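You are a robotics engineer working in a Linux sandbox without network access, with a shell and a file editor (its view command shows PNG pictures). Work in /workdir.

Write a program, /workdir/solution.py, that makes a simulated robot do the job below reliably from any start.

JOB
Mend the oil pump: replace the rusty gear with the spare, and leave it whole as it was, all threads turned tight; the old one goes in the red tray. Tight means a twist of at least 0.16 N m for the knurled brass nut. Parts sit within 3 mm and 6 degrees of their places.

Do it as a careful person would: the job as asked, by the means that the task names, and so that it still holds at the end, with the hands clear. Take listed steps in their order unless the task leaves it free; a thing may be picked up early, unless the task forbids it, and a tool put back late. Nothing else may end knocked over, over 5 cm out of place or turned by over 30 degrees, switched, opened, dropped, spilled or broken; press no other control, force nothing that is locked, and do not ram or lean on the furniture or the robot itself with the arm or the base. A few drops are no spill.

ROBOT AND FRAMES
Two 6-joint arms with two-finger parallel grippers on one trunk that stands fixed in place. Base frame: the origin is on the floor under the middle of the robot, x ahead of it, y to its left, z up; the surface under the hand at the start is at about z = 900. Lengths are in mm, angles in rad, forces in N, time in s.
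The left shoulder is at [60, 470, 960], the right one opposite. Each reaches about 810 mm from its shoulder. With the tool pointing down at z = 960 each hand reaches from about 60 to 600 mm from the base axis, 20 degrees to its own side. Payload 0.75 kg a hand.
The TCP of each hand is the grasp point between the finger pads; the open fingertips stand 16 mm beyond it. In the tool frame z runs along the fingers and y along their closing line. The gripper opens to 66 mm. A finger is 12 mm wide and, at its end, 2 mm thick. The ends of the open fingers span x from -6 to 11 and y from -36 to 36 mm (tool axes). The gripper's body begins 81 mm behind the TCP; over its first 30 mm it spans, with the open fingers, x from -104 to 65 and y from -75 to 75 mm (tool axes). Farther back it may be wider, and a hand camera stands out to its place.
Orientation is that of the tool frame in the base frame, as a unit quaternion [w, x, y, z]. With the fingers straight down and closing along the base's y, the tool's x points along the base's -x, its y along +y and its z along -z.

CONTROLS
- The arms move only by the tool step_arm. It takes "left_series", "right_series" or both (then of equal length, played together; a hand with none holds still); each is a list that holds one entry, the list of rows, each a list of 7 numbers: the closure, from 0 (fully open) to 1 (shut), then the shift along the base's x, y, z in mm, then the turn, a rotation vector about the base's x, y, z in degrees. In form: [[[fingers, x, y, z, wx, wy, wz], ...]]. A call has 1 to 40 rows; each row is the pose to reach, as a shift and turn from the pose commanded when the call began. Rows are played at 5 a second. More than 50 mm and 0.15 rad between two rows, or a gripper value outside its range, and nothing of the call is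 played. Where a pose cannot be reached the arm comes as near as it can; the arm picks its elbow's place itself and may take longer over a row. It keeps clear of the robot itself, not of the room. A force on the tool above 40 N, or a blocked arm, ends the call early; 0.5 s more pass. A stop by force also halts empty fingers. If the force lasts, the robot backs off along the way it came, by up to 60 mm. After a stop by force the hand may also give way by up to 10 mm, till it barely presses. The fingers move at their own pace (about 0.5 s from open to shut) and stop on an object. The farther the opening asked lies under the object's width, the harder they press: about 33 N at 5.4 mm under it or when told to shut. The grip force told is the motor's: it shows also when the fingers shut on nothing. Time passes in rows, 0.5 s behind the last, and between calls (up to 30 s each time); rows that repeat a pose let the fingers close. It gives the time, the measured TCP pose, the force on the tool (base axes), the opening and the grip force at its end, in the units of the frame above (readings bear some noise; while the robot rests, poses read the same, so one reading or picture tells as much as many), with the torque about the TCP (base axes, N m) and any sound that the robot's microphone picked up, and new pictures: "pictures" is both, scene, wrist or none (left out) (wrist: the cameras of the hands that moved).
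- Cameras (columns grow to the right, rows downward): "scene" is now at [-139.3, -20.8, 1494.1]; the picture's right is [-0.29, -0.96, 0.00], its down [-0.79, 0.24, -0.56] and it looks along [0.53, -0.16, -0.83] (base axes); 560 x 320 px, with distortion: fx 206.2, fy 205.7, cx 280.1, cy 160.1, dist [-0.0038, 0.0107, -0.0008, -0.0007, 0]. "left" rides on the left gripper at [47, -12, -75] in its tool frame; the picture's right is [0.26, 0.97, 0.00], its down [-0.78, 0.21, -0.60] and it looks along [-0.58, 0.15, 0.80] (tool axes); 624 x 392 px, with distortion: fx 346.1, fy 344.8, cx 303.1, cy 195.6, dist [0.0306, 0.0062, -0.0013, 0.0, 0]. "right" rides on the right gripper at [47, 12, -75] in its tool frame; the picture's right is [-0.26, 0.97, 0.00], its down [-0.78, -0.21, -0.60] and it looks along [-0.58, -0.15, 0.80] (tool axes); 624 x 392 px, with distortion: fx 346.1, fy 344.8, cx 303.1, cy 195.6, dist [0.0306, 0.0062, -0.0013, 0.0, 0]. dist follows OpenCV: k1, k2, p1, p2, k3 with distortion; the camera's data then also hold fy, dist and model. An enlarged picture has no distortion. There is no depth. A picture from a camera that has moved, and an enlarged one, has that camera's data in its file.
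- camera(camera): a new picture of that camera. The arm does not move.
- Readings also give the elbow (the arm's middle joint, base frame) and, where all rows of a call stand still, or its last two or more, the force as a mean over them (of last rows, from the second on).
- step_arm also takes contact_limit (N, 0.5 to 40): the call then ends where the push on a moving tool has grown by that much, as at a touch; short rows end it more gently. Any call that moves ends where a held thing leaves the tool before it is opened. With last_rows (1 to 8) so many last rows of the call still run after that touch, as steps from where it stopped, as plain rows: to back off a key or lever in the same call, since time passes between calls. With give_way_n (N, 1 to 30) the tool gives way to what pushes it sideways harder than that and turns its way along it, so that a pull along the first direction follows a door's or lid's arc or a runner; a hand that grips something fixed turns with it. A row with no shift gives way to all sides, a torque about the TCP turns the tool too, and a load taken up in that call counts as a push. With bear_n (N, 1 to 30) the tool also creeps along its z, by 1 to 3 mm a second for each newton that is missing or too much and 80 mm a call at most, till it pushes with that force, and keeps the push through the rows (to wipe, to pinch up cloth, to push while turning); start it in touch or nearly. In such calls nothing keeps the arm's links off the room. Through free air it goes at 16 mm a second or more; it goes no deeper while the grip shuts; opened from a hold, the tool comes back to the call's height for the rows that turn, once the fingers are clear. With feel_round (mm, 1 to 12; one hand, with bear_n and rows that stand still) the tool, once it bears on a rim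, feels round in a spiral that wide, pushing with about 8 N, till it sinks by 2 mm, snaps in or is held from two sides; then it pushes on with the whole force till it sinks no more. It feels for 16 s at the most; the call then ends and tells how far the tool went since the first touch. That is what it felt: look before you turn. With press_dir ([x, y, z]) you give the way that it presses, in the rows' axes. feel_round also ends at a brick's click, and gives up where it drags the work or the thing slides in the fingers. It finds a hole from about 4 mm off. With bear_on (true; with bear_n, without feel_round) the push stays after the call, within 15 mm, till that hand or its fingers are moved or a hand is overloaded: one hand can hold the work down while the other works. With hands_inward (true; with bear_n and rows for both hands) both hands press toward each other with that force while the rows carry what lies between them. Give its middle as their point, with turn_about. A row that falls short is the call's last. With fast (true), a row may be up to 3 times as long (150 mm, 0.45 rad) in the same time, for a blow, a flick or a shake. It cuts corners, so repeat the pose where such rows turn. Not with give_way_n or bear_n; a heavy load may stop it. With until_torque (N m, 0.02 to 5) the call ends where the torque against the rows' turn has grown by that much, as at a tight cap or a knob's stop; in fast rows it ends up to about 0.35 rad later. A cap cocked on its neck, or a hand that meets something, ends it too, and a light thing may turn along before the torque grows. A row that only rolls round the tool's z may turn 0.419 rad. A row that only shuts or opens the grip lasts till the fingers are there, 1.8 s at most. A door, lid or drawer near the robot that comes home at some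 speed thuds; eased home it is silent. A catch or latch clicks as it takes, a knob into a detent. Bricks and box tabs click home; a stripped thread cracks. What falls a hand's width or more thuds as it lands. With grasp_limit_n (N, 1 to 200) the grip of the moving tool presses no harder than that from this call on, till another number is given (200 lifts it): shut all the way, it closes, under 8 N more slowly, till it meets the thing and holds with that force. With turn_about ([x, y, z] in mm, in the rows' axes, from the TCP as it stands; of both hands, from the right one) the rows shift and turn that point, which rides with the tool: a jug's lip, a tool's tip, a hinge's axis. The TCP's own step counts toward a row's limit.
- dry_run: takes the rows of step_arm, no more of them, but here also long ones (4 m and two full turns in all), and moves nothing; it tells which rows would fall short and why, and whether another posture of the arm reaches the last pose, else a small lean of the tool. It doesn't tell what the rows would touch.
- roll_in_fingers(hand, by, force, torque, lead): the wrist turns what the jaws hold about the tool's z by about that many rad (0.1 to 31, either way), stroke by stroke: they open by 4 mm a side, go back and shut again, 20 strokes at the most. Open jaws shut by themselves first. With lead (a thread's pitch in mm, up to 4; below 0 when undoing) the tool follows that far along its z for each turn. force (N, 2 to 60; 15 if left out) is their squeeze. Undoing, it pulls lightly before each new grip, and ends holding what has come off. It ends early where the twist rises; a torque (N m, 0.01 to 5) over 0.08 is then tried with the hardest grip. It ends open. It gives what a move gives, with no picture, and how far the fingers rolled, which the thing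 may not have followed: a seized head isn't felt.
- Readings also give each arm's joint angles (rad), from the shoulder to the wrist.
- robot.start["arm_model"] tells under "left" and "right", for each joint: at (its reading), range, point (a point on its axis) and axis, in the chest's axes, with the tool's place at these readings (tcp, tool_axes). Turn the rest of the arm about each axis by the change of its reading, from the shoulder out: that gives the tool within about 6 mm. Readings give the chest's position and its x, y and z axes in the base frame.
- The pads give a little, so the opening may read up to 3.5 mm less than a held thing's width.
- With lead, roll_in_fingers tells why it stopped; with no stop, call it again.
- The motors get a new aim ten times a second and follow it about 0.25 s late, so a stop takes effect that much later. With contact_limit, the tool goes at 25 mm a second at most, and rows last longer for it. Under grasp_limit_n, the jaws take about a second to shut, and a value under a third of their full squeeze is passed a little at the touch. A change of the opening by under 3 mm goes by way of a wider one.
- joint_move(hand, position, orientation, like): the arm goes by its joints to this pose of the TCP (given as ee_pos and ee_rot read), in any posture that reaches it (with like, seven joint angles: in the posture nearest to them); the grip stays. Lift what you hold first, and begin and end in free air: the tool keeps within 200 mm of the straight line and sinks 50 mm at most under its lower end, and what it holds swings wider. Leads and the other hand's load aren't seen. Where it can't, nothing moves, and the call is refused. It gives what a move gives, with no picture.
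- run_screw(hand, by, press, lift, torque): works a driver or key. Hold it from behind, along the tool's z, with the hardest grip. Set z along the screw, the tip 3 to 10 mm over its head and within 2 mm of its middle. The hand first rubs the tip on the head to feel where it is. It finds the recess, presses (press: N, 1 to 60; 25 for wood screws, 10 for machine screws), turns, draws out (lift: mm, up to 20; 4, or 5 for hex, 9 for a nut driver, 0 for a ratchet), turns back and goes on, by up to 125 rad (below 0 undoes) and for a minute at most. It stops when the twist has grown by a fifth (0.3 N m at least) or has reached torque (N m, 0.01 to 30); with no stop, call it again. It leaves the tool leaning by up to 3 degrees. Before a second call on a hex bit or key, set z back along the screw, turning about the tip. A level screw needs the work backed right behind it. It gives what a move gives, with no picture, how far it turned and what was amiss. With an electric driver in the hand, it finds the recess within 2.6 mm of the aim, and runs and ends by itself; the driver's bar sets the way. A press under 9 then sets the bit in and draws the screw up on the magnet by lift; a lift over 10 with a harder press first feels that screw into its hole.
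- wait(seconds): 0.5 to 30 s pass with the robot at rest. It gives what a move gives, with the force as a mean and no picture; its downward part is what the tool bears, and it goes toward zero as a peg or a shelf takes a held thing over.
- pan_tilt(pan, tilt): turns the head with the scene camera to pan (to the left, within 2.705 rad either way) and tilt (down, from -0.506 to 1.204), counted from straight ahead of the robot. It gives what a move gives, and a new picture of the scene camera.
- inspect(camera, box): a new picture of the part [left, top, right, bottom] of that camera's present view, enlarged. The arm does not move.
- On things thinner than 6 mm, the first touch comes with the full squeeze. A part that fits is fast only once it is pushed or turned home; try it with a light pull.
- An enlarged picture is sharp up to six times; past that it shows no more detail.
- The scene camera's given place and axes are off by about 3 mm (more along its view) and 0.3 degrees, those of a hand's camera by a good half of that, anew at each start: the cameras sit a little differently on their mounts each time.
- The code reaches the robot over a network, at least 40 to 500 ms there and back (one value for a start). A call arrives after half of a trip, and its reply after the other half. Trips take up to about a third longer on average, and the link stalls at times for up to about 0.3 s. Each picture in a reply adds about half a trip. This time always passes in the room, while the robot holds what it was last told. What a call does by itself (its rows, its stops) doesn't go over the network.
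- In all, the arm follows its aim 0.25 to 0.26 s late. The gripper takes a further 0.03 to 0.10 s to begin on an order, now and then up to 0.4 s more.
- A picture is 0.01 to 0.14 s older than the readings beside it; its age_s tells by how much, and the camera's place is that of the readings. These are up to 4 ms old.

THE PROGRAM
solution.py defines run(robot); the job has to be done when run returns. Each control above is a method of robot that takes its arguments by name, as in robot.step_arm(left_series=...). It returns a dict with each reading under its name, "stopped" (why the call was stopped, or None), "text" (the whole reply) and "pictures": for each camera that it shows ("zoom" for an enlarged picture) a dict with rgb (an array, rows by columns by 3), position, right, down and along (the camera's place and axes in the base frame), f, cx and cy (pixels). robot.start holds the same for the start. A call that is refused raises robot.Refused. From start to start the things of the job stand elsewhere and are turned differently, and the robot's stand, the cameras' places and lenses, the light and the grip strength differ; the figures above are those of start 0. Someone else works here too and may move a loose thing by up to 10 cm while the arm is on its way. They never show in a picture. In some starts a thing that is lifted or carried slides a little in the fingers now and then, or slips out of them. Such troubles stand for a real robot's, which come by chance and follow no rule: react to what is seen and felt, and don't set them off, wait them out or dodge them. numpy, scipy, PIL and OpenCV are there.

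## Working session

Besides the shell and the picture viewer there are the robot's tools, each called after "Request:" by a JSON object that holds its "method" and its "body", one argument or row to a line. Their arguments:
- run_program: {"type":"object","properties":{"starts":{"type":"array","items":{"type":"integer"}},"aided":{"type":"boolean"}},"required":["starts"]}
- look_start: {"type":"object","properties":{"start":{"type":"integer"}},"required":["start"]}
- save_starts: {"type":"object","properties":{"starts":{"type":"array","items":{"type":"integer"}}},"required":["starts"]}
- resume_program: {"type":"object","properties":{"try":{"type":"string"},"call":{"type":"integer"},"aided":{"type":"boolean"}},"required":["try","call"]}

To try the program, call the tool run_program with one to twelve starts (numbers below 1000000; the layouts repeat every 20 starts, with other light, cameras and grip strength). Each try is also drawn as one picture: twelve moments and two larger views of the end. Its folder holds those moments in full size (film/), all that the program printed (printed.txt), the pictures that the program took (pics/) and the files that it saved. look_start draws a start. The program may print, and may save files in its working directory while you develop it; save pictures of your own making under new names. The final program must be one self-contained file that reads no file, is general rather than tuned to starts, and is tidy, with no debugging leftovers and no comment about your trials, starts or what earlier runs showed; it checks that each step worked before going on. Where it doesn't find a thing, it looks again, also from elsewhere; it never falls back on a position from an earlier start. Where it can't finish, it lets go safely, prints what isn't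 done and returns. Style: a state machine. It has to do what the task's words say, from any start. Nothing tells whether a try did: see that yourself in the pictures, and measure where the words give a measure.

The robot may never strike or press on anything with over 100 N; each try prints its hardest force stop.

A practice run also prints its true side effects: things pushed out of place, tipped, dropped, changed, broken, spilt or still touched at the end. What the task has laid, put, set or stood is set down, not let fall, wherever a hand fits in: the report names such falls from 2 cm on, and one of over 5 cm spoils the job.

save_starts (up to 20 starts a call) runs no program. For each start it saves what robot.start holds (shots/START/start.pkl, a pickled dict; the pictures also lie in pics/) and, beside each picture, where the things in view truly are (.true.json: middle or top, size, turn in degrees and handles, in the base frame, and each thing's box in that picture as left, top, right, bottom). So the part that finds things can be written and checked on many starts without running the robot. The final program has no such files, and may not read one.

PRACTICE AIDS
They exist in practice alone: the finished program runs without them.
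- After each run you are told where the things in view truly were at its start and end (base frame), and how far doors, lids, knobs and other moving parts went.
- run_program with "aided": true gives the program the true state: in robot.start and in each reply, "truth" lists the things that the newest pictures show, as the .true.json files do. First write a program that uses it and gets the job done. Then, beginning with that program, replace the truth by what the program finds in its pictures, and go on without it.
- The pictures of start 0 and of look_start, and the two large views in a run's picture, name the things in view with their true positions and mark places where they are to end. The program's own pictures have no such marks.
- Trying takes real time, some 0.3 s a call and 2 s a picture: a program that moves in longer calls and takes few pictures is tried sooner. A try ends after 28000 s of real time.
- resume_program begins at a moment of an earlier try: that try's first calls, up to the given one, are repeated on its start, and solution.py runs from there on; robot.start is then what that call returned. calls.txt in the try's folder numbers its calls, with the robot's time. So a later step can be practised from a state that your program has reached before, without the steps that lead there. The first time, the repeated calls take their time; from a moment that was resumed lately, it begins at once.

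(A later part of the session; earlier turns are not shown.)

```bash
cd /workdir && cat src/e_arm.py && cat src/f_bench.py
```

```text
def attitude(bearing, lean=0.0):
    """Fingers down with the hand's camera looking toward the bearing; a lean tips the fingers that way too."""
    return turn(Z * bearing) @ turn(-Y * lean) @ np.diag([-1.0, 1, -1])


def slant_of(T):
    """The turn that takes fingers that point straight down to those of the tool at T."""
    return turn_onto(-Z, T[:3, 2])


def backed(T, mm):
    return T @ pose(-Z * mm)


class Arm:
    """One soft arm. All poses are true poses in the world: W takes the motors' reading there, and is
    kept up to date by the hand's camera. Commands carry extra for the joints' sag and friction."""

    def __init__(self, robot, side):
        self.robot, self.side = robot, side
        self.chain = Chain(robot.start, side)
        self.W = np.eye(4)
        self.bias = np.zeros(6)         # learnt extra for each joint
        self.note(robot.start)
        self.resync()
        self.opening = 66.0
        view = View(robot.start["pictures"][side])
        self.mount, self.calibration = inv(self.read) @ view.T, Fit(pose())
        self.calibrate(view)

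    def calibrate(self, view):
        """Finds the camera's true place on the hand from where its picture shows the fingers."""
        view.T = self.mount
        fit = locate(view, finger_edges(self.width), [pose(Z * z) for z in (-4, -2, 0, 2, 4)], 22, spread(3, 0.1), keep=5)
        if fit.holds(120, 0.5) and fit.merit > self.calibration.merit:
            self.mount, self.calibration = inv(fit.T) @ self.mount, fit

    def note(self, reply):
        s = self.side
        self.read = pose(reply[s + "_ee_pos"], from_quaternion(reply[s + "_ee_rot"]))
        self.q = self.chain.inverse(self.read, np.array(reply[s + "_joint angles"])[JOINTS])
        self.width = reply[s + "_gripper_width"]
        self.force, self.torque = np.array(reply[s + "_wrist_force"]), np.array(reply[s + "_torque"])

    def resync(self):
        """Takes the measured pose as the commanded one, as the robot does after a stop."""
        self.command, self.goal, self.slide = self.read, self.q, np.zeros(6)

    @property
    def pose(self):
        return self.W @ self.read

    @property
    def target(self):
        return self.W @ self.chain.forward(self.goal)[0]

    def radial(self, T):
        return heading(T[:3, 3] - self.chain.shoulder)

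    def roll(self, T):
        """The bearing of the tool at T, counted from the direction in which the arm reaches out."""
        return wrap(heading(-slant_of(T).T @ T[:3, 0]) - self.radial(T))

    def stretch(self, T):
        """The distance from the shoulder to the wrist with the tool at T."""
        return math.dist(apply(inv(self.W) @ T, -Z * WRIST), self.chain.shoulder)

    def joints_for(self, T):
        return self.chain.inverse(inv(self.W) @ T, [self.radial(T), 0.3, 0.9, 0, 1.8, -self.roll(T)])

    def reaches(self, T):
        if not 220 < self.stretch(T) <= REACH:
            return False
        q = self.joints_for(T)
        return q[4] > 0.35 and np.all(q > self.chain.range[:, 0] + 0.06) and np.all(q < self.chain.range[:, 1] - 0.06)

    def leant_into_reach(self, T):
        axis = np.cross(level(self.radial(T)), Z)
        for lean in np.arange(0, 50) * DEG:
            leant = turned_about(T, T[:3, 3], turn(axis * lean))
            if self.stretch(leant) <= REACH + 3:
                break
        return leant

    def command_for(self, q, slide):
        """The command that holds the joints at q against their sag, and pulls them on against
        their friction in the directions that slide gives."""
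        out = np.linalg.norm((self.chain.forward(q)[2] - self.chain.shoulder)[:, :2], axis=1)
        sag = np.array([0, 0.039 * out[4], 0.028 * (out[4] - out[2]), 0, 0, 0]) * 1e-3
        friction = np.array([2.5, 0.026 * out[4], 8.5, 3, 4, 3.5]) * 1e-3
        return self.chain.forward(q - sag + friction * slide + self.bias)[0]

    def commands(self, poses):
        """The commands that lead the tool through the poses."""
        out = []
        for T in poses:
            q = self.chain.inverse(inv(self.W) @ T, self.goal)
            self.slide = np.clip(self.slide + (q - self.goal) / 0.002, -0.8, 0.8)
            self.goal = q
            out.append(self.command_for(q, self.slide))
        return out

    def play(self, commands, **options):
        """Plays the commands in turn, with steps between those that lie too far apart for one row."""
        most, path = (0.44 if options.get("fast") else 0.145), []
        for T in commands:
            path += self.line(T, 48, path[-1] if path else self.command, most)
        for first in range(0, len(path), 40):
            steps = [difference(T, self.command) for T in path[first:first + 40]]
            rows = [[1 - self.opening / 66, *map(float, d[:3]), *map(float, np.degrees(d[3:]))] for d in steps]
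            reply = self.robot.step_arm(**{self.side + "_series": [rows]}, **options)
            self.note(reply)
            self.command = path[first + len(rows) - 1]
            if reply["stopped"]:
                self.resync()
                raise Setback(f"the {self.side} arm stopped: {reply['stopped']}")

    def line(self, T, step, start=None, most_turn=0.12):
        start = self.target if start is None else start
        d = difference(T, start)
        rows = int(max(np.linalg.norm(d[:3]) / step, np.linalg.norm(d[3:]) / most_turn)) + 1
        return [moved(start, d * (k + 1) / rows) for k in range(rows)]

    def move(self, T, step=15.0):
        self.play(self.commands(self.line(T, step)))

    def error(self, T, point=(0, 0, 0)):
        """How far a point that rides with the tool is from where it would be with the tool at T."""
        return apply(T, point) - apply(self.pose, point)

    def settle(self, T, across=1.0, along=2.0, point=(0, 0, 0), above=5.0, tries=4):
        """Brings the tool to T, to within so many mm across and along the vertical if it can. It comes
        down the last bit in a dying shake of all joints, after which friction holds none of them back."""
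        signs = np.array([1.5, 1.2, -1.25, 2, 1.7, 1.7])
        for _ in range(tries):
            commands = self.commands(self.line(shifted(T, Z * above), 12.0))
            for k, size in enumerate([*np.linspace(1.8, 0.5, 8), 0]):
                self.goal = self.chain.inverse(inv(self.W) @ shifted(T, Z * above * max(0, 1 - k / 4)), self.goal)
                commands.append(self.command_for(self.goal, signs * size * (-1) ** k))
            self.slide = np.zeros(6)
            self.play(commands)
            miss = self.error(T, point)
            print("      settle", miss, np.degrees(difference(T, self.pose)[3:]), "bias", self.bias * 1e3)  #dev
            if flat(miss) < across and abs(miss[2]) < along:
                return
            self.bias = np.clip(self.bias + 0.6 * (self.goal - self.q), -0.03, 0.03)

    def lower(self, T, push, step=3.0):
        """Down to T in small steps. Returns True where it meets something first, and then stops pressing."""
        free = self.force[2]
        for k, next_pose in enumerate(self.line(T, step)):
            self.play(self.commands([next_pose]))
            print("      lower", self.error(next_pose), self.force, round(self.pose[2, 3] - T[2, 3], 1))  #dev
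            if self.force[2] - free > push:
                self.goal, self.slide = self.q, np.zeros(6)
                self.play([self.command_for(self.goal, self.slide)])
                return True
        return False

    def fingers(self, opening, squeeze=200):
        self.opening = float(np.clip(opening, 0, 66))
        self.play([self.command], grasp_limit_n=squeeze)

    def look(self):
        view = View(self.robot.camera(camera=self.side)["pictures"][self.side])
        if not self.calibration.support:
            self.calibrate(view)
        view.T = self.pose @ self.mount
        mask = np.zeros(view.hidden.shape, np.uint8)
        for corners in both_fingers(FINGER, self.width) + both_fingers(FINGER_ROOT, self.width):
            uv = view.pixels(apply(inv(self.mount), corners))
            cv2.fillConvexPoly(mask, cv2.convexHull(uv.astype(np.int32)), 1)
        view.hidden = cv2.dilate(mask, np.ones((7, 7), np.uint8)) > 0
        return view


# ---------------------------------------------------------------- what is where

class Place(Enum):
    UNKNOWN = auto()
    BENCH = auto()
    HAND = auto()
    PUMP = auto()
    TRAY = auto()


class Thing:
    def __init__(self, name, kind, seat=None):
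        self.name, self.kind, self.place = name, kind, Place.UNKNOWN
        self.seat = seat        # its pose in the pump's frame, when it is fitted
        self.T = None           # where it was last known to be
        self.held = None        # its pose in the tool frame, while a hand has it
        self.tight = False

    @property
    def middle(self):
        return apply(self.T, self.kind.middle)


class Bench:
    """The things of the job and those that stand in its way, and how to find them in pictures."""

    def __init__(self, robot):
        self.robot = robot
        self.pump, self.tray = Thing("pump", PUMP), Thing("red tray", TRAY)
        self.leaflet, self.block = Thing("leaflet", LEAFLET), Thing("block", BLOCK)
        self.cover = Thing("cover", COVER, pose(Z * FACE))
        self.rusty, self.spare = (Thing(name, kind, pose([*IDLER, GEAR_SEAT])) for name, kind in (("rusty gear", RUSTY), ("spare", SPARE)))
        self.nuts = [Thing(f"nut {k + 1}", NUT, pose([*at, COVER_TOP])) for k, at in enumerate(STUDS)]
        self.things = [self.pump, self.tray, self.leaflet, self.block, self.cover, self.rusty, self.spare, *self.nuts]
        self.scene = self.ground = self.edge = None

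    def seat(self, thing, rise=0.0):
        return shifted(self.pump.T @ thing.seat, Z * rise)

    def rise(self, thing):
        return thing.T[2, 3] - self.seat(thing)[2, 3]

    def solids(self, *but):
        return [solid for thing in self.things if thing not in but and thing.place not in (Place.UNKNOWN, Place.HAND)
                for solid in placed(thing.kind.bulk, thing.T)]

    def pump_edges(self, but=None):
        """The pump as it now stands, in its own frame, and the things that this takes in."""
        fitted = [t for t in (self.cover, *self.nuts) if t.place is Place.PUMP and t is not but]
        shape = BODY + (OPEN_FACE if self.cover.place is not Place.PUMP else [])
        for thing in fitted:
            shape = shape + placed(thing.kind.shape, inv(self.pump.T) @ thing.T)
        return shape, [self.pump, *fitted]

    def floor_under(self, point, solids):
        top = np.array([*point[:2], BENCH + 60])
        return top[2] - 60 * min([1, *(solid.entry(top, np.array([-60 * Z]))[0] for solid in solids)])

    def identify(self, view, thing, point, mm, loose):
        """Tries a thing, in each way that it can rest, within so many mm of where the view shows a point.
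        Loose tells how far off the view's own pose may be, in mm and degrees."""
        kind, eye, others = thing.kind, view.T[:3, 3], self.solids(thing)
        supports = []
        for z in BENCH + np.array([0, 4, 11, 18, FACE, COVER_TOP]):
            under = eye + (point - eye) * (z + kind.middle[2] - eye[2]) / (point[2] - eye[2])
            if z == BENCH or (kind.holds and abs(self.floor_under(under, others) - z) < 2):
                supports.append([*under[:2], z])
        pixels = min(mm * view.f[0] / math.dist(eye, point), 60)
        best = Fit(None)
        for tilts, give in (([0], 0), (kind.tilts, 8)):
            turns = [turn(level(toward) * tilt) @ turn(Z * spin) for tilt in tilts for spin in kind.spins
                     for toward in np.arange(0, 360, 30 if 0 < tilt < math.pi else 360) * DEG]
            if turns and best.share < 0.65:
                prior = spread((15, 15, loose[0] + give / 4), (loose[1] + give, loose[1] + give, 12))
                guesses = [kind.resting(np.array(support), R) for support in supports for R in turns]
                best = best_of([best, locate(view, kind.shape, guesses, pixels, prior, others, 4 + give // 2, on_level=True)])
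        print(f"    identify {thing.name} at {point.round()}: {best.support:.0f} {best.share:.2f}", apply(best.T, kind.middle) if best.support else "", round(tilt_of(best.T) / DEG) if best.support else "")  #dev
        return best

    def search(self, view, thing, close_up, loose, patches=5):
        """Looks for a thing where the view has patches of its tint; close_up(point) gives a view of each."""
        kind, near = thing.kind, None if thing.T is None else thing.middle
        twins = [t.middle for t in self.things if t is not thing and t.kind.bulk is kind.bulk and t.place not in (Place.UNKNOWN, Place.HAND)]
        fits = []
        for point in Map(view, BENCH + kind.middle[2]).blobs(kind.tint, kind.radius, self.solids(thing), near)[:patches]:
            fit = self.identify(close_up(point), thing, point, 12 + 0.6 * kind.radius, loose)
            if fit.holds(25, 0.45) and all(math.dist(apply(fit.T, kind.middle), twin) > kind.radius for twin in twins):
                fits.append(fit)
                if fit.share > 0.6:
                    break
        if fits:
            self.found(thing, max(fits, key=lambda fit: fit.share).T)
        return bool(fits)

    def found(self, thing, T):
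        thing.T, thing.place = T, Place.BENCH
        if tilt_of(T) < 5 * DEG:
            thing.T = turned_about(T, thing.middle, turn_onto(T[:3, 2], Z))
        if thing is self.rusty and self.tray.place is Place.BENCH:
            if np.all(np.abs(apply(inv(self.tray.T), thing.middle)) < (58, 44, 34)):
                thing.place = Place.TRAY

    def face(self, pan=0.0, tilt=0.85):
        self.scene = View(self.robot.pan_tilt(pan=pan, tilt=tilt)["pictures"]["scene"])

    def enlarged(self, point, zoom):
        half = np.array([self.scene.width, self.scene.height]) / zoom / 2
        middle = np.clip(self.scene.project(point), half, [self.scene.width, self.scene.height] - half)
        box = [int(round(v)) for v in (*(middle - half), *(middle + half))]
        return View(self.robot.inspect(camera="scene", box=box)["pictures"]["zoom"])

    def scan(self, thing):
        """Looks for a thing with the head's camera, as it now faces."""
        zoom = min(6.0, 300 / thing.kind.radius)
        return self.search(self.scene, thing, lambda point: self.enlarged(point, zoom), (1.0, 0.5))

    def chart(self):
        """Notes the bench's front edge and where it is cluttered."""
        self.ground = Map(self.scene, BENCH)
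        self.edge = self.ground.brink(self.pump.T[:3, 3])

    def depth(self, points):
        """How far points lie in from the bench's front edge."""
        return (points - self.edge[0]) @ self.edge[1]

    def spots(self, thing, wish):
        """Free spots on the bench for a thing; those come first for which wish(points) is least."""
        radius, solids = thing.kind.radius, self.solids(thing)
        window = np.ones((2 * int(radius / Map.CELL) + 1,) * 2, np.uint8)
        clutter = cv2.dilate(self.ground.roughness() + ~self.ground.shown, window)[::5, ::5].ravel()
        points = self.ground.points[::5, ::5].reshape(-1, 3)
        depth = self.depth(points) - radius
        cost = wish(points) + 150 * clutter + 1.5 * np.maximum(0, 70 - depth - radius)
        disc = cylinder(radius, 0, 20)
        for k in np.argsort(cost):
            if 18 < depth[k] < 200 and all(disc.at(pose(points[k])).gap(solid) > 20 for solid in solids):
                yield points[k]

    def rests(self, thing, point, held, lying=False):
        """The poses in which a thing may be let go at a spot: upright or, if lying will do, on its side."""
        kind, solids = thing.kind, self.solids(thing)
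        closing = unit(held[1, :3] * [1, 1, 0])
        tilts = [0] + [10, -10] * bool(len(kind.tilts)) + [90, -90, 100, -100] * lying
        poses = [kind.resting(point, turn(Z * yaw * DEG) @ turn(closing * tilt * DEG)) for tilt in tilts for yaw in range(0, 360, 15)]
        if kind is COVER:
            poses = [T for T in poses if self.depth(apply(T, kind.corners)).min() > 12
                     and all(kind.bulk[0].at(T).gap(solid) > 15 for solid in solids)]
        return poses
```

```bash
cd /workdir && ls ex src_old runs && cat dev.py && cat ex/base.py && cat ex/d1.py
```

```text
ex:
base.py
cur.py
d1.py
e1.py
e2.py
m.py

runs:
002_start1
003_start1
004_start0
004_start3
005_start12
005_start3
006_start3
006_start7
007_start12
007_start3
008_start1
008_start18
008_start3
009_start3
009_start7
010_start3
010_start7
011_start0
011_start1
011_start11
011_start12
011_start13
011_start14
011_start19
011_start2
011_start4
011_start5
011_start8
011_start9
012_start1
012_start12
012_start19

src_old:
a_geom.py
b_vision.py
c_parts.py
d_kin.py
e_arm.py
import json,pickle,glob,os,sys
import numpy as np,cv2
np.set_printoptions(precision=2,suppress=True,linewidth=200)
for _f in sorted(glob.glob('/workdir/src/[a-y]_*.py')): exec(compile(open(_f).read(),_f,'exec'))
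def loadpic(f):
    d=json.load(open(f[:-4]+'.json')); d['rgb']=cv2.imread(f)[:,:,::-1].copy(); return d
def draw(view,part,T,others=(),im=None,s=2,col=None):
    if im is None: im=cv2.resize((255*(view.rgb[:,:,::-1]/255.)**.8).astype(np.uint8),None,fx=s,fy=s,interpolation=cv2.INTER_CUBIC)
    e=Edges(view,part,T,others)
    if len(e.points):
        uv,n=e.image(T); n,t,w,sh=e.seek(T,2)
        for p,q,ww,ss,w0 in zip(uv,t,w,sh,e.weight):
            c=(255,0,255) if ss==0 else (0,255,0) if ww>.3*w0 and np.linalg.norm(p-q)<1 else (0,0,255)
            cv2.circle(im,tuple(((p+.5)*s*16-8).astype(int)),14,col or c,-1,cv2.LINE_AA,4)
    return im
def grid(ims,n,out='/workdir/v/a.png',s=1):
    H=max(i.shape[0] for i in ims); W=max(i.shape[1] for i in ims)
    ims=[cv2.copyMakeBorder(i,0,H-i.shape[0],0,W-i.shape[1],cv2.BORDER_CONSTANT) for i in ims]
    while len(ims)%n: ims.append(ims[0]*0)
    m=np.vstack([np.hstack(ims[i:i+n]) for i in range(0,len(ims),n)])
    if s!=1: m=cv2.resize(m,None,fx=s,fy=s,interpolation=cv2.INTER_AREA)
    cv2.imwrite(out,m)
def truth_pose(t,z=None):
    c=list(t['centre'])
    if z is not None: c[2]=z
    return pose(c,turn(Z*np.radians(t['yaw'])))
def run_pics(run):
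    """(call index, name, args, reply, camera, picture) for each picture of a logged run"""
    L=pickle.load(open(run+'/log.pkl','rb')); fs=sorted(glob.glob(run+'/pics/*.png')); js=[json.load(open(f[:-4]+'.json')) if os.path.exists(f[:-4]+'.json') else None for f in fs]
    out=[]; used=set(); last=L[0][2]
    for i,(n,k,r) in enumerate(L):
        if 't' in r: last=r
        for cam,p in r.get('pictures',{}).items():
            for f,j in zip(fs,js):
                if j and f not in used and f.endswith(cam+'.png') and np.allclose(j['position'],p['position']) and abs(j['age_s']-p['age_s'])<1e-6 and abs(j['cx']-p['cx'])<1e-6:
                    used.add(f); out.append((i,n,k,last,cam,f)); break
    return L,out
D=np.diag([-1.,1,-1])
class Arm:
    def __init__(s,robot,hand):
        s.robot,s.hand=robot,hand; s.K=Chain(robot.start,hand); s.note(robot.start); s.cmd=s.read.copy(); s.W=np.eye(4); s.grip=0
        s.mount=inv(s.read)@View(robot.start['pictures'][hand]).T
    def note(s,r):
        h=s.hand; s.r=r; s.read=pose(r[h+'_ee_pos'],from_quaternion(r[h+'_ee_rot'])); s.q=np.array(r[h+'_joint angles'])[JOINTS]; s.width=r[h+'_gripper_width']; s.force=np.array(r[h+'_wrist_force']); s.torque=np.array(r[h+'_torque'])
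        if r.get('stopped'): print('STOPPED',r['stopped'])
    def true(s): return s.W@s.read
    def play(s,Ts,grips=None,**k):
        rows=[]
        for i,T in enumerate(Ts):
            d=difference(T,s.cmd); rows.append([s.grip if grips is None else grips[i],*map(float,d[:3]),*map(float,np.degrees(d[3:]))])
        s.grip=rows[-1][0]; s.cmd=Ts[-1]; r=s.robot.step_arm(**{s.hand+'_series':[rows]},**k); s.note(r); return r
    def aim(s,T):
        q=s.K.inverse(inv(s.W)@T,s.q); pts=s.K.forward(q)[2]; r=np.linalg.norm((pts-s.K.shoulder)[:,:2],axis=1)
        return s.K.forward(q-np.array([0,.039*r[4],.028*(r[4]-r[2]),0,0,0])*1e-3)[0]
    def jump(s,T):
        c=s.aim(T); s.note(s.robot.joint_move(hand=s.hand,position=list(c[:3,3]),orientation=to_quaternion(c[:3,:3]))); s.cmd=c
    def path(s,c,step=15):
        d=difference(c,s.cmd); n=int(max(np.linalg.norm(d[:3])/step,np.linalg.norm(d[3:])/.12))+1
        return [moved(s.cmd,d*(i+1)/n) for i in range(n)]
    def wiggle(s,c):
        q,J,pts=s.q,*s.K.forward(s.q)[1:]; r=np.linalg.norm((pts[4]-s.K.shoulder)[:2])
        band=np.array([4,.032*r,-11,6,7,6])*1e-3
        return [moved(c,J@(band*a*(-1)**k)) for k,a in enumerate(np.linspace(1.8,.5,8))]+[c]
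    def go(s,T,tol=.7,n=3,step=15):
        c=s.aim(T)
        for i in range(n):
            s.play(s.path(c,step)+s.wiggle(c)); e=difference(T,s.true()); print('   go',e[:3],np.degrees(e[3:]))
            if np.linalg.norm(e[:2])<tol and abs(e[2])<2*tol: break
            c=moved(c,e)
    def look(s):
        v=View(s.robot.camera(camera=s.hand)['pictures'][s.hand]); m=np.zeros(v.hidden.shape,np.uint8)
        for sg in (1,-1):
            for pts in FINGER_BOUNDS:
                uv=v.pixels(apply(inv(s.mount),(np.array(pts)+[0,s.width/2,0])*[1,sg,1])); cv2.fillConvexPoly(m,cv2.convexHull(uv.astype(np.int32)),1)
        v.hidden=m>0; return v
    def sight(s,M,P,px=20,update=True):
        v=s.look(); v.T=s.true()@s.mount
        fit=locate(v,M,[P],px,spread(10,3)); T=P@inv(fit.T)@s.true(); d=difference(T,s.true())
        print('   sight',round(fit.support),round(fit.share,2),d[:3],np.degrees(d[3:]))
        if update: s.W=T@inv(s.read)
        return T

def calibrate(A,M,P):
    at=apply(P,[25,-30,115]); obs=[]
    if A.read[1,3]<-400: A.jump(pose([260,-300,1130],D))
    A.jump(pose(at,D)); A.sight(M,P,45)
    for a in (0,1.3,2.6):
        A.play(A.path(A.aim(pose(at,turn(Z*a)@D)))); T=A.sight(M,P,update=False); obs.append((A.true(),T))
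    G=np.vstack([np.c_[np.eye(3),a[:3,:3]] for a,b in obs]); y=np.concatenate([b[:3,3]-a[:3,3] for a,b in obs])
    x=np.linalg.solve(G.T@G+np.diag([0,0,0,0,0,100]),G.T@y); print('mount',x,'res',G@x-y)
    A.mount=shifted(A.mount,x[3:]); A.sight(M,P)
def roll(A,spec,**k):
    """spec: list of (grip, roll from now, dz)"""
    z=A.cmd[:3,2]; rows=[[g,0,0,float(dz),*map(float,np.degrees(z*a))] for g,a,dz in spec]
    g,a,dz=spec[-1]; A.grip=g; A.cmd=shifted(A.cmd@pose(R=turn(Z*a)),Z*dz)
    r=A.robot.step_arm(**{A.hand+'_series':[rows]},**k); A.note(r); return r
def ramp(g,a,b,dz0=0,dz1=0,st=.41):
    n=int(abs(b-a)/st)+1; return [(g,a+(b-a)*(i+1)/n,dz0+(dz1-dz0)*(i+1)/n) for i in range(n)]
def q6cmd(A): return A.K.inverse(A.cmd,A.q)[5]
def tail(r): return r['text'].split('head pan')[1].split('\n')[1:]
TRUTH={0: [[429.0, -100.0, 932.0], [369.0, 211.0, 924.0], [579.0, 141.0, 904.0], [256.5, -132.1], [268.3, 108.1]], 1: [[463.0, -118.0, 932.0], [434.0, 172.0, 922.0], [618.0, 168.0, 904.0], [241.0, -667.0], [272.2, 100.0]], 2: [[421.0, -118.0, 932.0], [361.0, 205.0, 924.0], [580.0, 150.0, 904.0], [239.4, -668.5], [272.9, 96.1]], 3: [[362.0, -137.0, 932.0], [396.0, 144.0, 924.0], [510.0, 83.0, 904.0], [290.7, -201.4], [278.1, 77.6]], 4: [[370.0, -130.0, 932.0], [332.0, 94.0, 924.0], [548.0, 217.0, 904.0], [302.7, -183.5], [274.3, 92.9]], 5: [[334.0, -28.0, 932.0], [471.0, 51.0, 924.0], [507.0, 184.0, 904.0], [276.7, -83.5], [267.0, 111.3]], 6: [[389.0, -52.0, 932.0], [405.0, 281.0, 924.0], [546.0, 160.0, 904.0], [276.6, -82.9], [309.5, 171.7]], 7: [[453.0, -101.0, 932.0], [472.0, 195.0, 924.0], [636.0, 142.0, 904.0], [244.2, -663.4], [271.2, 99.6]], 8: [[338.0, -126.0, 932.0], [464.0, -27.0, 924.0], [508.0, 109.0, 904.0], [297.8, -191.1], [397.3, 470.4]], 9: [[455.0, -123.0, 932.0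], [357.0, 44.0, 924.0], [601.0, 124.0, 904.0], [226.6, -678.5], [277.6, 80.8]], 10: [[369.0, -147.0, 932.0], [382.0, 165.0, 924.0], [510.0, 93.0, 904.0], [298.9, -188.8], [397.2, 470.1]], 11: [[443.0, -92.0, 932.0], [290.0, -131.0, 924.0], [586.0, 160.0, 904.0], [254.7, -137.6], [300.5, 470.1]], 12: [[376.0, -130.0, 932.0], [511.0, -37.0, 924.0], [552.0, 113.0, 904.0], [307.9, -173.2], [277.4, 82.2]], 13: [[366.0, -34.0, 932.0], [493.0, -27.0, 924.0], [589.0, 249.0, 904.0], [277.1, -81.9], [261.8, 123.0]], 14: [[351.0, -158.0, 932.0], [260.0, 63.0, 924.0], [517.0, 83.0, 904.0], [299.5, -189.3], [397.0, 470.8]], 15: [[414.0, -124.0, 932.0], [482.0, 27.0, 924.0], [577.0, 155.0, 904.0], [287.9, -205.7], [275.0, 90.4]], 16: [[416.0, -92.0, 932.0], [487.0, 72.0, 924.0], [593.0, 251.0, 904.0], [267.4, -109.6], [267.9, 108.5]], 17: [[420.0, -128.0, 932.0], [341.0, 199.0, 924.0], [589.0, 163.0, 904.0], [236.5, -670.8], [268.8, 106.6]], 18: [[446.0, -97.0, 932.0], [435.0, 209.0, 924.0], [572.0, 161.0, 904.0], [309.0, -171.5], [275.4, 87.7]], 19: [[445.0, -127.0, 932.0], [368.0, 40.0, 922.0], [625.0, 149.0, 904.0], [225.9, -679.7], [283.0, 60.3]]}
def main(robot):
    def tr(name,r=None): return [t for t in (r or robot.log[-1][2])['truth'] if t['name']==name and 'centre' in t]
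    R,L=Arm(robot,'right'),Arm(robot,'left')
    R.jump(pose([260,-470,1140],attitude(0))); L.jump(pose([260,470,1140],attitude(0)))
    r=robot.pan_tilt(pan=0,tilt=.85); v=View(r['pictures']['scene'])
    def zoom(p,z):
        u=v.project(np.array(p,float)); w,h=280/z,160/z; robot.inspect(camera='scene',box=[int(u[0]-w),int(u[1]-h),int(u[0]+w),int(u[1]+h)])
    pump,spare,tray=[np.array(TRUTH[min(TRUTH,key=lambda k:np.abs(np.array(TRUTH[k][3])-robot.start['right_ee_pos'][:2]).sum()+np.abs(np.array(TRUTH[k][4])-robot.start['left_ee_pos'][:2]).sum())][i]) for i in range(3)]
    zoom([430,-50,900],1.8); zoom([430,100,900],3); zoom([400,-350,900],3); zoom(pump,6); zoom(spare,6)
    A=min((R,L),key=lambda A:np.linalg.norm(spare-A.chain.shoulder))
    for up in (90,45):
        p=spare+Z*(24+up)
        for lean in np.radians([0,10,15,20,25,30,35,40]):
            T=pose(p,attitude(A.radial(p),lean))
            if A.stretch(T)<REACH: break
        A.jump(T) if up==90 else A.move(T)
        A.look(); print(A.hand,np.degrees(lean),A.error(T))
    A.move(shifted(A.target,Z*60))
    if A is R: R.jump(pose([260,-470,1140],attitude(0)))
    p=tray+Z*120-level(L.radial(tray))*20
    for lean in np.radians([0,10,15,20,25,30,35,40]):
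        T=pose(p,attitude(L.radial(p),lean))
        if L.stretch(T)<REACH: break
    L.jump(T); L.look(); print(np.degrees(lean),L.error(T))
```

```bash
cd /workdir && cat t4.py && cat shots/0/pics/*scene.true.json 2>/dev/null | head -80; ls shots/0 shots/0/pics; ls runs/010_start3 runs/010_start3/pics | head -60
```

```text
from dev import *
import time
TR=pickle.load(open('truth.pkl','rb'))
class Fake:
    def __init__(s,run): s.run=run
    def pan_tilt(s,**k): return {'pictures':{'scene':loadpic(s.run+'/pics/003_scene.png')}}
for run in sorted(glob.glob('runs/011_*')):
    s=int(run.split('start')[1]); t=TR[s]; b=Bench(Fake(run)); b.face(); b.pump.T=truth_pose(t['oil pump body'],900); b.chart(); print(s,b.edge, b.edge[0][0])
for run in ('011_start4','011_start5','012_start1','012_start12','012_start19'):
    s=int(run.split('start')[1]); t=TR[s]; b=Bench(Fake('runs/'+run)); b.face()
    zs=[View(loadpic(f)) for f in sorted(glob.glob(f'runs/{run}/pics/*zoom.png'))]
    def enl(p,z):
        ok=[v for v in zs if v.f[0]<z*210*1.3 and v.shows(v.project(p),60)]
        return max(ok,key=lambda v:v.f[0]) if ok else b.scene
    b.enlarged=enl; print(run)
    for th,n in ((b.pump,'oil pump body'),(b.leaflet,'leaflet'),(b.tray,'red tray'),(b.block,'spare part block'),(b.spare,'spare')):
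        t0=time.time(); ok=b.scan(th); print('  ',n,ok,(th.middle[:2]-t[n]['centre'][:2],round(heading(th.T[:3,0])/DEG),t[n]['yaw']) if ok and n in t else '',round(time.time()-t0,1))
{"time_s": 0.0, "things": [{"name": "oil pump body", "centre": [429.0, -100.0, 932.0], "size": [190.0, 140.0, 64.0], "yaw": -73.0, "tilt": 0, "foot_top_z": [900.0, 964.0], "box": [228, 104, 288, 147]}, {"name": "splined driving gear", "centre": [424.0, -83.0, 952.0], "size": [41.0, 41.0, 71.0], "yaw": -73.0, "tilt": 0, "foot_top_z": [917.0, 988.0], "box": [250, 109, 254, 116]}, {"name": "spare", "centre": [369.0, 211.0, 924.0], "size": [41.0, 41.0, 48.0], "yaw": 132.0, "tilt": 0, "foot_top_z": [900.0, 948.0], "box": [166, 146, 180, 159]}, {"name": "pump cover", "centre": [429.0, -100.0, 957.0], "size": [130.0, 98.0, 23.0], "yaw": -73.0, "tilt": 0, "foot_top_z": [946.0, 969.0], "box": [236, 103, 277, 131]}, {"name": "knurled brass nut", "centre": [379.0, -61.0, 962.0], "size": [22.0, 21.0, 19.0], "yaw": -73.0, "tilt": 0, "foot_top_z": [953.0, 972.0], "box": [245, 121, 252, 128]}, {"name": "knurled brass nut", "centre": [448.0, -40.0, 962.0], "size": [22.0, 21.0, 19.0], "yaw": -73.0, "tilt": 0, "foot_top_z": [953.0, 972.0], "box": [236, 109, 242, 117]}, {"name": "knurled brass nut", "centre": [410.0, -160.0, 962.0], "size": [22.0, 21.0, 19.0], "yaw": -73.0, "tilt": 0, "foot_top_z": [953.0, 972.0], "box": [270, 110, 277, 117]}, {"name": "knurled brass nut", "centre": [479.0, -139.0, 962.0], "size": [22.0, 21.0, 19.0], "yaw": -73.0, "tilt": 0, "foot_top_z": [953.0, 972.0]}, {"name": "red tray", "top": [579.0, 141.0, 904.0], "size": [126.0, 96.0], "yaw": -94.0}, {"name": "spare part block", "centre": [367.0, 99.0, 909.0], "size": [100.0, 100.0, 18.0], "yaw": -97.0, "tilt": 0, "foot_top_z": [900.0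, 918.0], "box": [191, 134, 222, 162]}, {"name": "pliers handle", "centre": [541.0, -62.0, 906.0], "moves": "turns", "axis": [0.0, 0.0, -1.0], "pivot": [553.0, -121.0, 905.0], "now": -0.0, "shut_open": [0.0, 14.0], "box": [225, 99, 267, 112]}, {"name": "red tray", "centre": [579.0, 141.0, 915.0], "size": [140.0, 110.0, 30.0], "yaw": -94.0, "tilt": 0, "foot_top_z": [900.0, 930.0], "box": [170, 96, 210, 123]}, {"name": "circlip pliers", "centre": [571.0, -81.0, 905.0], "size": [180.0, 54.0, 14.0], "yaw": -90.0, "tilt": 0, "foot_top_z": [898.0, 912.0], "box": [225, 100, 256, 105]}, {"name": "neutral switch", "centre": [639.0, -146.0, 910.0], "size": [18.0, 21.0, 39.0], "yaw": -135.0, "tilt": 90, "foot_top_z": [900.0, 919.0]}, {"name": "inspection cover", "centre": [400.0, 460.0, 904.0], "size": [90.0, 120.0, 8.0], "yaw": -90.0, "tilt": 0, "foot_top_z": [900.0, 908.0], "box": [78, 149, 115, 184]}, {"name": "breather", "centre": [642.0, -167.0, 907.0], "size": [14.0, 14.0, 26.0], "yaw": 37.0, "tilt": 90, "foot_top_z": [898.0, 916.0]}]}shots/0:
pics
start.pkl

shots/0/pics:
000_left.json
000_left.png
000_left.true.json
000_right.json
000_right.png
000_right.true.json
000_scene.json
000_scene.png
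000_scene.true.json
runs/010_start3:
calls.txt
film
film.png
log.pkl
pics
printed.txt
solution.py

runs/010_start3/pics:
000_left.json
000_left.png
000_right.json
000_right.png
000_scene.json
000_scene.png
002_right.json
002_right.png
004_right.json
004_right.png
007_right.json
007_right.png
009_right.json
009_right.png
010_right.json
010_right.png
014_right.json
014_right.png
018_right.json
018_right.png
025_right.json
025_right.png
030_right.json
030_right.png
034_right.json
034_right.png
039_right.json
039_right.png
044_right.json
044_right.png
048_right.json
048_right.png
053_right.json
053_right.png
057_right.json
057_right.png
062_right.json
062_right.png
067_right.json
067_right.png
071_right.json
071_right.png
073_right.json
073_right.png
102_right.json
102_right.png
115_right.json
115_right.png
119_right.json
119_right.png
```

```bash
cd /workdir && sed -n '/^def roll/,$p' runs/010_start3/solution.py | head -150; cat runs/010_start3/printed.txt | cut -c1-200 | head -150
```

```text
def roll(A,spec,**k):
    """spec: list of (grip, roll from now, dz)"""
    z=A.cmd[:3,2]; rows=[[g,0,0,float(dz),*map(float,np.degrees(z*a))] for g,a,dz in spec]
    g,a,dz=spec[-1]; A.grip=g; A.cmd=shifted(A.cmd@pose(R=turn(Z*a)),Z*dz)
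    r=A.robot.step_arm(**{A.hand+'_series':[rows]},**k); A.note(r); return r
def ramp(g,a,b,dz0=0,dz1=0,st=.41):
    n=int(abs(b-a)/st)+1; return [(g,a+(b-a)*(i+1)/n,dz0+(dz1-dz0)*(i+1)/n) for i in range(n)]
def q6cmd(A): return A.K.inverse(A.cmd,A.q)[5]
def tail(r): return r['text'].split('head pan')[1].split('\n')[1:]
def hyst(A):
    rng=np.random.default_rng(1)
    for at in ([300,-250,1020],[470,-130,1040]):
        A.jump(pose(at,D)); q0=A.K.inverse(A.cmd,A.q); band=np.array([4,16,-11,6,7,6])*1e-3
        for u in list(np.arange(0,3.1,.5))+list(np.arange(2.6,-3.1,-.4))+list(np.arange(-2.6,.1,.4)):
            c=A.K.forward(q0+band*u)[0]; A.play([c])
        q=q0.copy()
        for i in range(20):
            q=q0+np.abs(band)*rng.uniform(-2.5,2.5,6); c=A.K.forward(q)[0]; d=difference(c,A.cmd); n=[1,2,4][i%3]
            A.play([moved(A.cmd,d*(k+1)/n) for k in range(n)])
            if i%5==0: A.play([A.cmd]*5)
def main(robot):
    t=robot.start['truth'][0]; P=pose([*t['centre'][:2],900],turn(Z*np.radians(t['yaw'])))
    A=Arm(robot,'right'); M=pump_shape(); calibrate(A,M,P)
    def tr(name): return [(t['centre'],t['yaw'],t['tilt']) for t in robot.log[-1][2]['truth'] if name in t['name']]
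    if t['centre'][0]>440: 
        hyst(A); order=[1]
    else: order=[1,0,2,3]
    left=[0,1,2,3]
    for n,k in enumerate(order):
        top=apply(P,[*STUDS[k],NUT_HEIGHT+COVER_TOP]); R=D; M=pump_shape(nuts=left)
        A.jump(pose(top+Z*45,R)); A.play([A.cmd]*2,[.52]*2); A.sight(M,P)
        A.go(pose(top+Z*3,R),n=2); A.sight(M,P); A.go(pose(top+Z*3,R),n=2)
        if n==0:
            roll(A,[(1,0,0)]); roll(A,ramp(1,0,-1.2)); roll(A,ramp(1,0,.6)); q0=A.q[5]; c0=q6cmd(A); A.look(); print(tr('nut'))
            for i in range(30):
                r=roll(A,[(1,.05,0)]*2); 
                if i%3==2: A.look()
                print('tighten',round(q6cmd(A)-c0,2),round(A.q[5]-q0,3),A.torque,A.width,r['right_gripper_force'],tail(r),[x[1] for x in tr('nut')] if i%3==2 else '')
            roll(A,[(.52,0,0)]); A.look(); print(tr('nut'))
            if len(order)==1: return
        total=0
        for j in range(8):
            roll(A,[(.52,0,0)]+ramp(.52,0,2.9-q6cmd(A)))
            want=top+Z*(3+total/6.283*1.25); e=want-A.true()[:3,3]
            if np.linalg.norm(e[:2])>2 or abs(e[2])>2.5: A.go(pose(want,A.true()[:3,:3]),n=2)
            a=-5.8 if j<7 else -3.6; q0=A.q[5]; roll(A,[(1,0,0)]*3+ramp(1,0,a,0,-a*1.25/6.28)); total+=q0-A.q[5]
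        A.play(A.path(shifted(A.cmd,Z*40))); A.look(); print('off',A.width,tr('nut')); left.remove(k)
        park=np.array([230+45*n,-300,900+NUT_HEIGHT+3]); A.play(A.path(A.aim(pose(park+Z*90,D)),30)); A.go(pose(park+Z*12,D),n=1)
        for i in range(6): A.play([shifted(A.cmd,-Z*4)]); print('  set',A.true()[2,3],A.force)
        A.play([A.cmd]*2,[.4]*2); A.play(A.path(shifted(A.cmd,Z*50))); A.look(); A.play(A.path(shifted(A.cmd,Z*50)))
    M=pump_shape(nuts=[]); R=P[:3,:3]@np.diag([1.,-1,-1]); g=pose(apply(P,[12,0,71]),R)
    A.jump(shifted(g,Z*45)); A.play([A.cmd]*2,[.3]*2); A.sight(M,P); A.go(g,n=2); A.sight(M,P); A.go(g,n=2); A.play([A.cmd]*2,[1]*2); print('boss',A.width); A.look()
    for i in range(8): A.play(A.path(shifted(A.cmd,Z*8),4)); print('  lift',A.true()[:3,3]-g[:3,3],A.force,A.torque)
    A.look(); print(tr('cover'))
    park=np.array([290,-420,900+25]); A.play(A.path(A.aim(pose(park+Z*100,R)),30)); A.look(); A.go(pose(park+Z*15,R),n=1)
    for i in range(7): A.play([shifted(A.cmd,-Z*4)]); print('  set',A.true()[2,3],A.force)
    A.play([A.cmd]*2,[0]*2); A.play(A.path(shifted(A.cmd,Z*60))); A.look(); A.play(A.path(shifted(A.cmd,Z*60)))
    v=View(robot.start['pictures']['scene']); u=v.project(apply(P,[0,0,46])); robot.inspect(camera='scene',box=[int(u[0]-46),int(u[1]-26),int(u[0]+47),int(u[1]+27)])
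    A.jump(pose(apply(P,[18,0,110]),R))
    for a,h in ((0,110),(0,85),(1.5,110),(3.1,110)):
        A.jump(pose(apply(P,[18,0,h]),turn(Z*a)@R)); A.look(); print([t for t in robot.log[-1][2]['truth'] if 'gear' in t['name'] or 'gask' in t['name']] if a==3.1 else '')

def run(robot):
    robot=Logged(robot)
    try: main(robot)
    finally: robot.save()
   sight 447 0.78 [ 3.54 -1.32 -1.22] [0.45 1.68 0.32]
   sight 449 0.8 [ 0.46 -0.73 -0.5 ] [-0.19  0.1  -0.08]
   sight 401 0.81 [-3.12  1.69 -0.14] [-0.41  0.26 -0.03]
   sight 247 0.72 [-5.67 -1.19  0.61] [-0.37  0.63  0.12]
mount [-2.62 -1.75 -0.01 -3.05  1.18 -0.  ] res [-0.04  0.17  0.49  0.21 -0.18  0.13 -0.17  0.01 -0.62]
   sight 235 0.71 [-2.46 -1.86  0.47] [-0.23  0.65  0.07]
   sight 307 0.81 [-0.31  0.23 -1.17] [ 0.13 -0.42 -0.24]
   go [-0.44 -0.56 -0.66] [-0.01  0.16 -0.15]
   go [1.04 0.03 2.  ] [-0.01 -0.19  0.08]
   sight 256 0.71 [ 1.05 -0.41  0.06] [ 0.11 -0.08 -0.08]
   go [1.15 0.75 0.6 ] [0.23 0.12 0.27]
   go [-0.5  -0.83 -1.06] [-0.47  0.   -0.06]
[([348.0, -75.0, 962.0], -112.0, 0), ([415.0, -102.0, 962.0], -112.0, 0), ([309.0, -171.0, 963.0], -75.0, 0), ([375.0, -199.0, 962.0], -112.0, 0)]
tighten 0.05 0.049 [ 0.13 -0.26  0.05] 19.7 33.1 [] 
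tighten 0.1 0.103 [-0.07  0.22  0.03] 19.7 32.9 [] 
tighten 0.15 0.148 [-0.05  0.25  0.02] 19.7 33.2 [] [-112.0, -112.0, -83.0, -112.0]
tighten 0.2 0.2 [-0.24  0.16  0.02] 19.7 33.0 [] 
tighten 0.25 0.255 [-0.01  0.16  0.03] 19.7 32.8 [] 
tighten 0.3 0.298 [ 0.02 -0.28  0.06] 19.7 32.1 [] [-112.0, -112.0, -92.0, -112.0]
tighten 0.35 0.347 [-0.04  0.04  0.03] 19.7 33.5 [] 
tighten 0.4 0.399 [0.02 0.2  0.01] 19.7 33.0 [] 
tighten 0.45 0.452 [ 0.21 -0.11 -0.01] 19.7 33.0 [] [-112.0, -112.0, -101.0, -112.0, -90.0]
tighten 0.5 0.504 [ 0.25 -0.06  0.04] 19.7 32.9 [] 
tighten 0.55 0.55 [ 0.22 -0.02  0.05] 19.7 33.3 [] 
tighten 0.6 0.598 [0.26 0.03 0.06] 19.7 33.5 [] [-112.0, -112.0, -109.0, -112.0, -90.0]
tighten 0.65 0.647 [0.25 0.   0.06] 19.7 33.0 [] 
tighten 0.7 0.694 [ 0.21 -0.02  0.12] 19.7 32.8 [] 
tighten 0.75 0.743 [ 0.29 -0.04  0.1 ] 19.7 33.3 [] [-112.0, -112.0, -117.0, -112.0, -90.0]
tighten 0.8 0.797 [ 0.19 -0.1   0.08] 19.7 33.3 [] 
tighten 0.85 0.836 [ 0.23 -0.08  0.15] 19.8 33.0 [] 
tighten 0.9 0.876 [ 0.11 -0.02  0.22] 19.8 33.3 [] [-112.0, -112.0, -123.0, -112.0, -90.0]
tighten 0.95 0.918 [-0.24  0.07  0.27] 19.8 33.0 [] 
tighten 1.0 0.965 [-0.06 -0.08  0.34] 20.0 33.0 [] 
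tighten 1.05 1.012 [-0.27  0.08  0.38] 20.0 33.5 [] [-112.0, -112.0, -129.0, -112.0]
tighten 1.1 1.059 [-0.24  0.15  0.38] 20.2 33.1 [] 
tighten 1.15 1.111 [ 0.04 -0.18  0.4 ] 20.2 32.8 [] 
tighten 1.2 1.171 [ 0.23 -0.05  0.32] 20.3 33.2 [] [-112.0, -112.0, -131.0, -112.0]
tighten 1.25 1.225 [0.11 0.01 0.29] 20.3 32.9 [] 
tighten 1.3 1.276 [-0.22  0.18  0.24] 20.3 32.8 [] 
tighten 1.35 1.34 [-0.04 -0.02  0.18] 20.5 32.7 [] [-112.0, -112.0, -132.0, -112.0]
tighten 1.4 1.38 [-0.11  0.16  0.22] 20.2 32.4 [] 
tighten 1.45 1.42 [-0.02  0.14  0.35] 20.2 33.1 [] 
tighten 1.5 1.488 [-0.14  0.16  0.13] 20.1 32.3 [] [-112.0, -112.0, -132.0, -112.0]
[([348.0, -75.0, 962.0], -112.0, 0), ([415.0, -102.0, 962.0], -112.0, 0), ([309.0, -171.0, 962.0], -132.0, 0), ([375.0, -199.0, 962.0], -112.0, 0)]
   go [0.08 1.   1.09] [ 0.47 -0.1  -0.17]
   go [-0.32 -1.2   0.88] [0.03 0.16 0.  ]
off 20.5 [([348.0, -75.0, 962.0], -112.0, 0), ([415.0, -102.0, 962.0], -112.0, 0), ([309.0, -169.0, 1004.0], 139.0, 0), ([375.0, -199.0, 962.0], -112.0, 0)]
   go [-1.28  0.75 -1.19] [-0.35  0.23 -0.06]
  set 933.29924124436 [0.9 0.  3.9]
  set 928.6963005770466 [0.7 0.7 3.7]
  set 925.7026858136159 [0.2 0.3 3.4]
  set 923.9797621790618 [-2.3 -2.6 15.7]
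  set 922.9541464733065 [-4.3 -5.2 22.8]
  set 918.8365336457357 [-1.6 -3.4 19.7]
   sight 327 0.83 [-0.74  0.05  0.53] [-0.26 -0.05  0.5 ]
   go [0.57 0.79 1.98] [ 0.14 -0.06 -0.11]
   go [ 0.09 -1.7  -1.52] [-0.09 -0.06  0.12]
   sight 315 0.76 [ 1.46 -0.26 -0.01] [ 0.13  0.04 -0.25]
   go [-0.25 -0.55  2.37] [ 0.12 -0.1   0.13]
   go [ 0.25 -0.05  2.55] [ 0.12  0.01 -0.1 ]
   go [1.5  0.1  0.46] [ 0.29 -0.22 -0.01]
   go [-0.97 -0.02  1.34] [-0.16  0.03  0.  ]
off 20.0 [([349.0, -74.0, 1011.0], -124.0, 1), ([415.0, -102.0, 962.0], -112.0, 0), ([236.0, -296.0, 909.0], 39.0, 0), ([375.0, -199.0, 962.0], -112.0, 0)]
   go [-0.02  0.64 -1.34] [0.12 0.01 0.02]
  set 934.4957190242546 [-0.3  0.8  1.7]
  set 931.879794314389 [0.5 0.8 4.1]
  set 926.9899165406096 [0.3 0.7 3.6]
  set 924.0936088569212 [1.  0.6 9.6]
  set 923.4675049202659 [-4.1 -2.8 19.6]
  set 920.6524727562511 [-3.3 -3.9 19.8]
   sight 170 0.82 [-2.41  1.23  1.25] [ 0.26  0.17 -0.3 ]
   go [-0.59  0.08 -0.27] [-0.03 -0.04  0.09]
   sight 212 0.81 [ 1.17 -0.49 -0.04] [-0.04  0.16  0.03]
   go [0.19 0.06 1.09] [-0.11 -0.09  0.06]
off 20.7 [([277.0, -297.0, 909.0], 141.0, 0), ([415.0, -102.0, 962.0], -112.0, 0), ([236.0, -296.0, 909.0], 39.0, 0), ([375.0, -198.0, 1002.0], -124.0, 1)]
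   go [-0.24 -1.08 -1.37] [-0.11  0.14  0.06]
  set 934.0247427660464 [0.5 1.6 4. ]
  set 930.8144702087505 [0.6 1.3 3.7]
  set 926.8259833045179 [1.2 0.6 3.6]
  set 923.610839976897 [-1.   0.7  8.8]
  set 923.076665242194 [-0.4 -0.8 16.1]
  set 921.6453704007954 [-2.7 -2.1 16.8]
   sight 215 0.87 [-1.22 -0.18  1.67] [ 0.15 -0.21  0.57]
   go [1.21 0.36 2.93] [ 0.33 -0.23  0.05]
   go [-1.14 -0.71 -1.6 ] [-0.13  0.23  0.06]
   sight 185 0.77 [ 2.02 -0.81 -0.95] [ 0.01  0.13 -0.19]
   go [ 0.46 -0.01  2.32] [ 0.32 -0.13  0.13]
   go [-0.44 -0.58 -0.66] [-0.15 -0.01 -0.21]
   go [0.35 0.09 4.33] [ 0.27 -0.24 -0.1 ]
   go [-1.51 -0.17 -0.11] [-0.12  0.19  0.16]
   go [-0.58  1.22  2.22] [ 0.32 -0.08  0.15]
   go [-0.02 -0.25  0.78] [-0.1  -0.05 -0.41]
off 20.0 [([277.0, -297.0, 909.0], 141.0, 0), ([415.0, -101.0, 1014.0], -160.0, 2), ([236.0, -296.0, 909.0], 39.0, 0), ([325.0, -297.0, 909.0], 145.0, 0)]
   go [ 0.26 -0.03 -0.72] [-0.03  0.22  0.02]
  set 933.4872807247941 [3.5 1.1 3. ]
  set 931.178294477155 [0.9 0.9 2.9]
  set 927.6868253253901 [0.5 1.  3.1]
  set 923.6969836279953 [-0.5 -0.2  3. ]
  set 922.961359556486 [-0.1  0.6 13.3]
  set 921.9478070661944 [-3.  -1.1 17.6]
   sight 195 0.78 [-2.22  1.63 -1.38] [-0.63 -0.   -0.16]
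   go [-0.23 -0.57  2.51] [ 0.15  0.03 -0.16]
   go [0.19 0.03 0.39] [0.16 0.03 0.26]
   sight 165 0.64 [ 1.13 -0.55  0.25] [ 0.01 -0.13 -0.23]
   go [-0.13  0.28  0.42] [ 0.04  0.1  -0.18]
boss 25.8
  lift [-0.32 -0.99  4.  ] [-2.9 -2.4 -6.4] [ 0.18 -0.16  0.05]
  lift [ 0.29 -0.9  10.08] [-2.4 -2.6 -6.7] [ 0.16 -0.16  0.03]
  lift [ 0.31 -0.91 16.79] [-0.2 -0.4 -7.4] [ 0.07 -0.16 -0.01]
  lift [ 0.74 -0.92 23.57] [ 0.2 -0.4 -8. ] [ 0.09 -0.14  0.01]
  lift [ 1.4  -0.54 31.06] [-0.7 -0.5 -6.8] [ 0.13 -0.19 -0.02]
  lift [ 2.38  0.45 39.53] [-2.4 -1.7 -7.3] [ 0.09 -0.15  0.02]
  lift [ 3.15  0.83 47.31] [-1.8 -1.  -7.3] [ 0.1  -0.18 -0.02]
  lift [ 3.21  0.52 55.11] [-1.2 -1.7 -7.2] [ 0.09 -0.15  0.04]
[([362.0, -136.0, 1013.0], -112.0, 1)]
   go [ 1.04  0.9  -0.4 ] [-0.05  0.03 -0.02]
  set 938.9539954331403 [0.4 0.1 1.9]
  set 934.4414044888367 [0.3 1.3 0.6]
  set 930.5336726274732 [ 0.2 -0.3  0.9]
  set 926.7424450985234 [ 0.5 -0.1  4. ]
  set 926.1160728056716 [-2.2 -1.6 19.1]
  set 924.8969974875512 [-5.  -2.7 23.2]
  set 924.0905051900455 [-7.1 -1.9 34.3]



[{'name': 'splined driving gear', 'centre': [368.0, -121.0, 952.0], 'size': [41.0, 41.0, 71.0], 'yaw': -113.0, 'tilt': 0, 'foot_top_z': [917.0, 988.0]}, {'name': 'rusty gear', 'centre': [355.0, -154.0
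```

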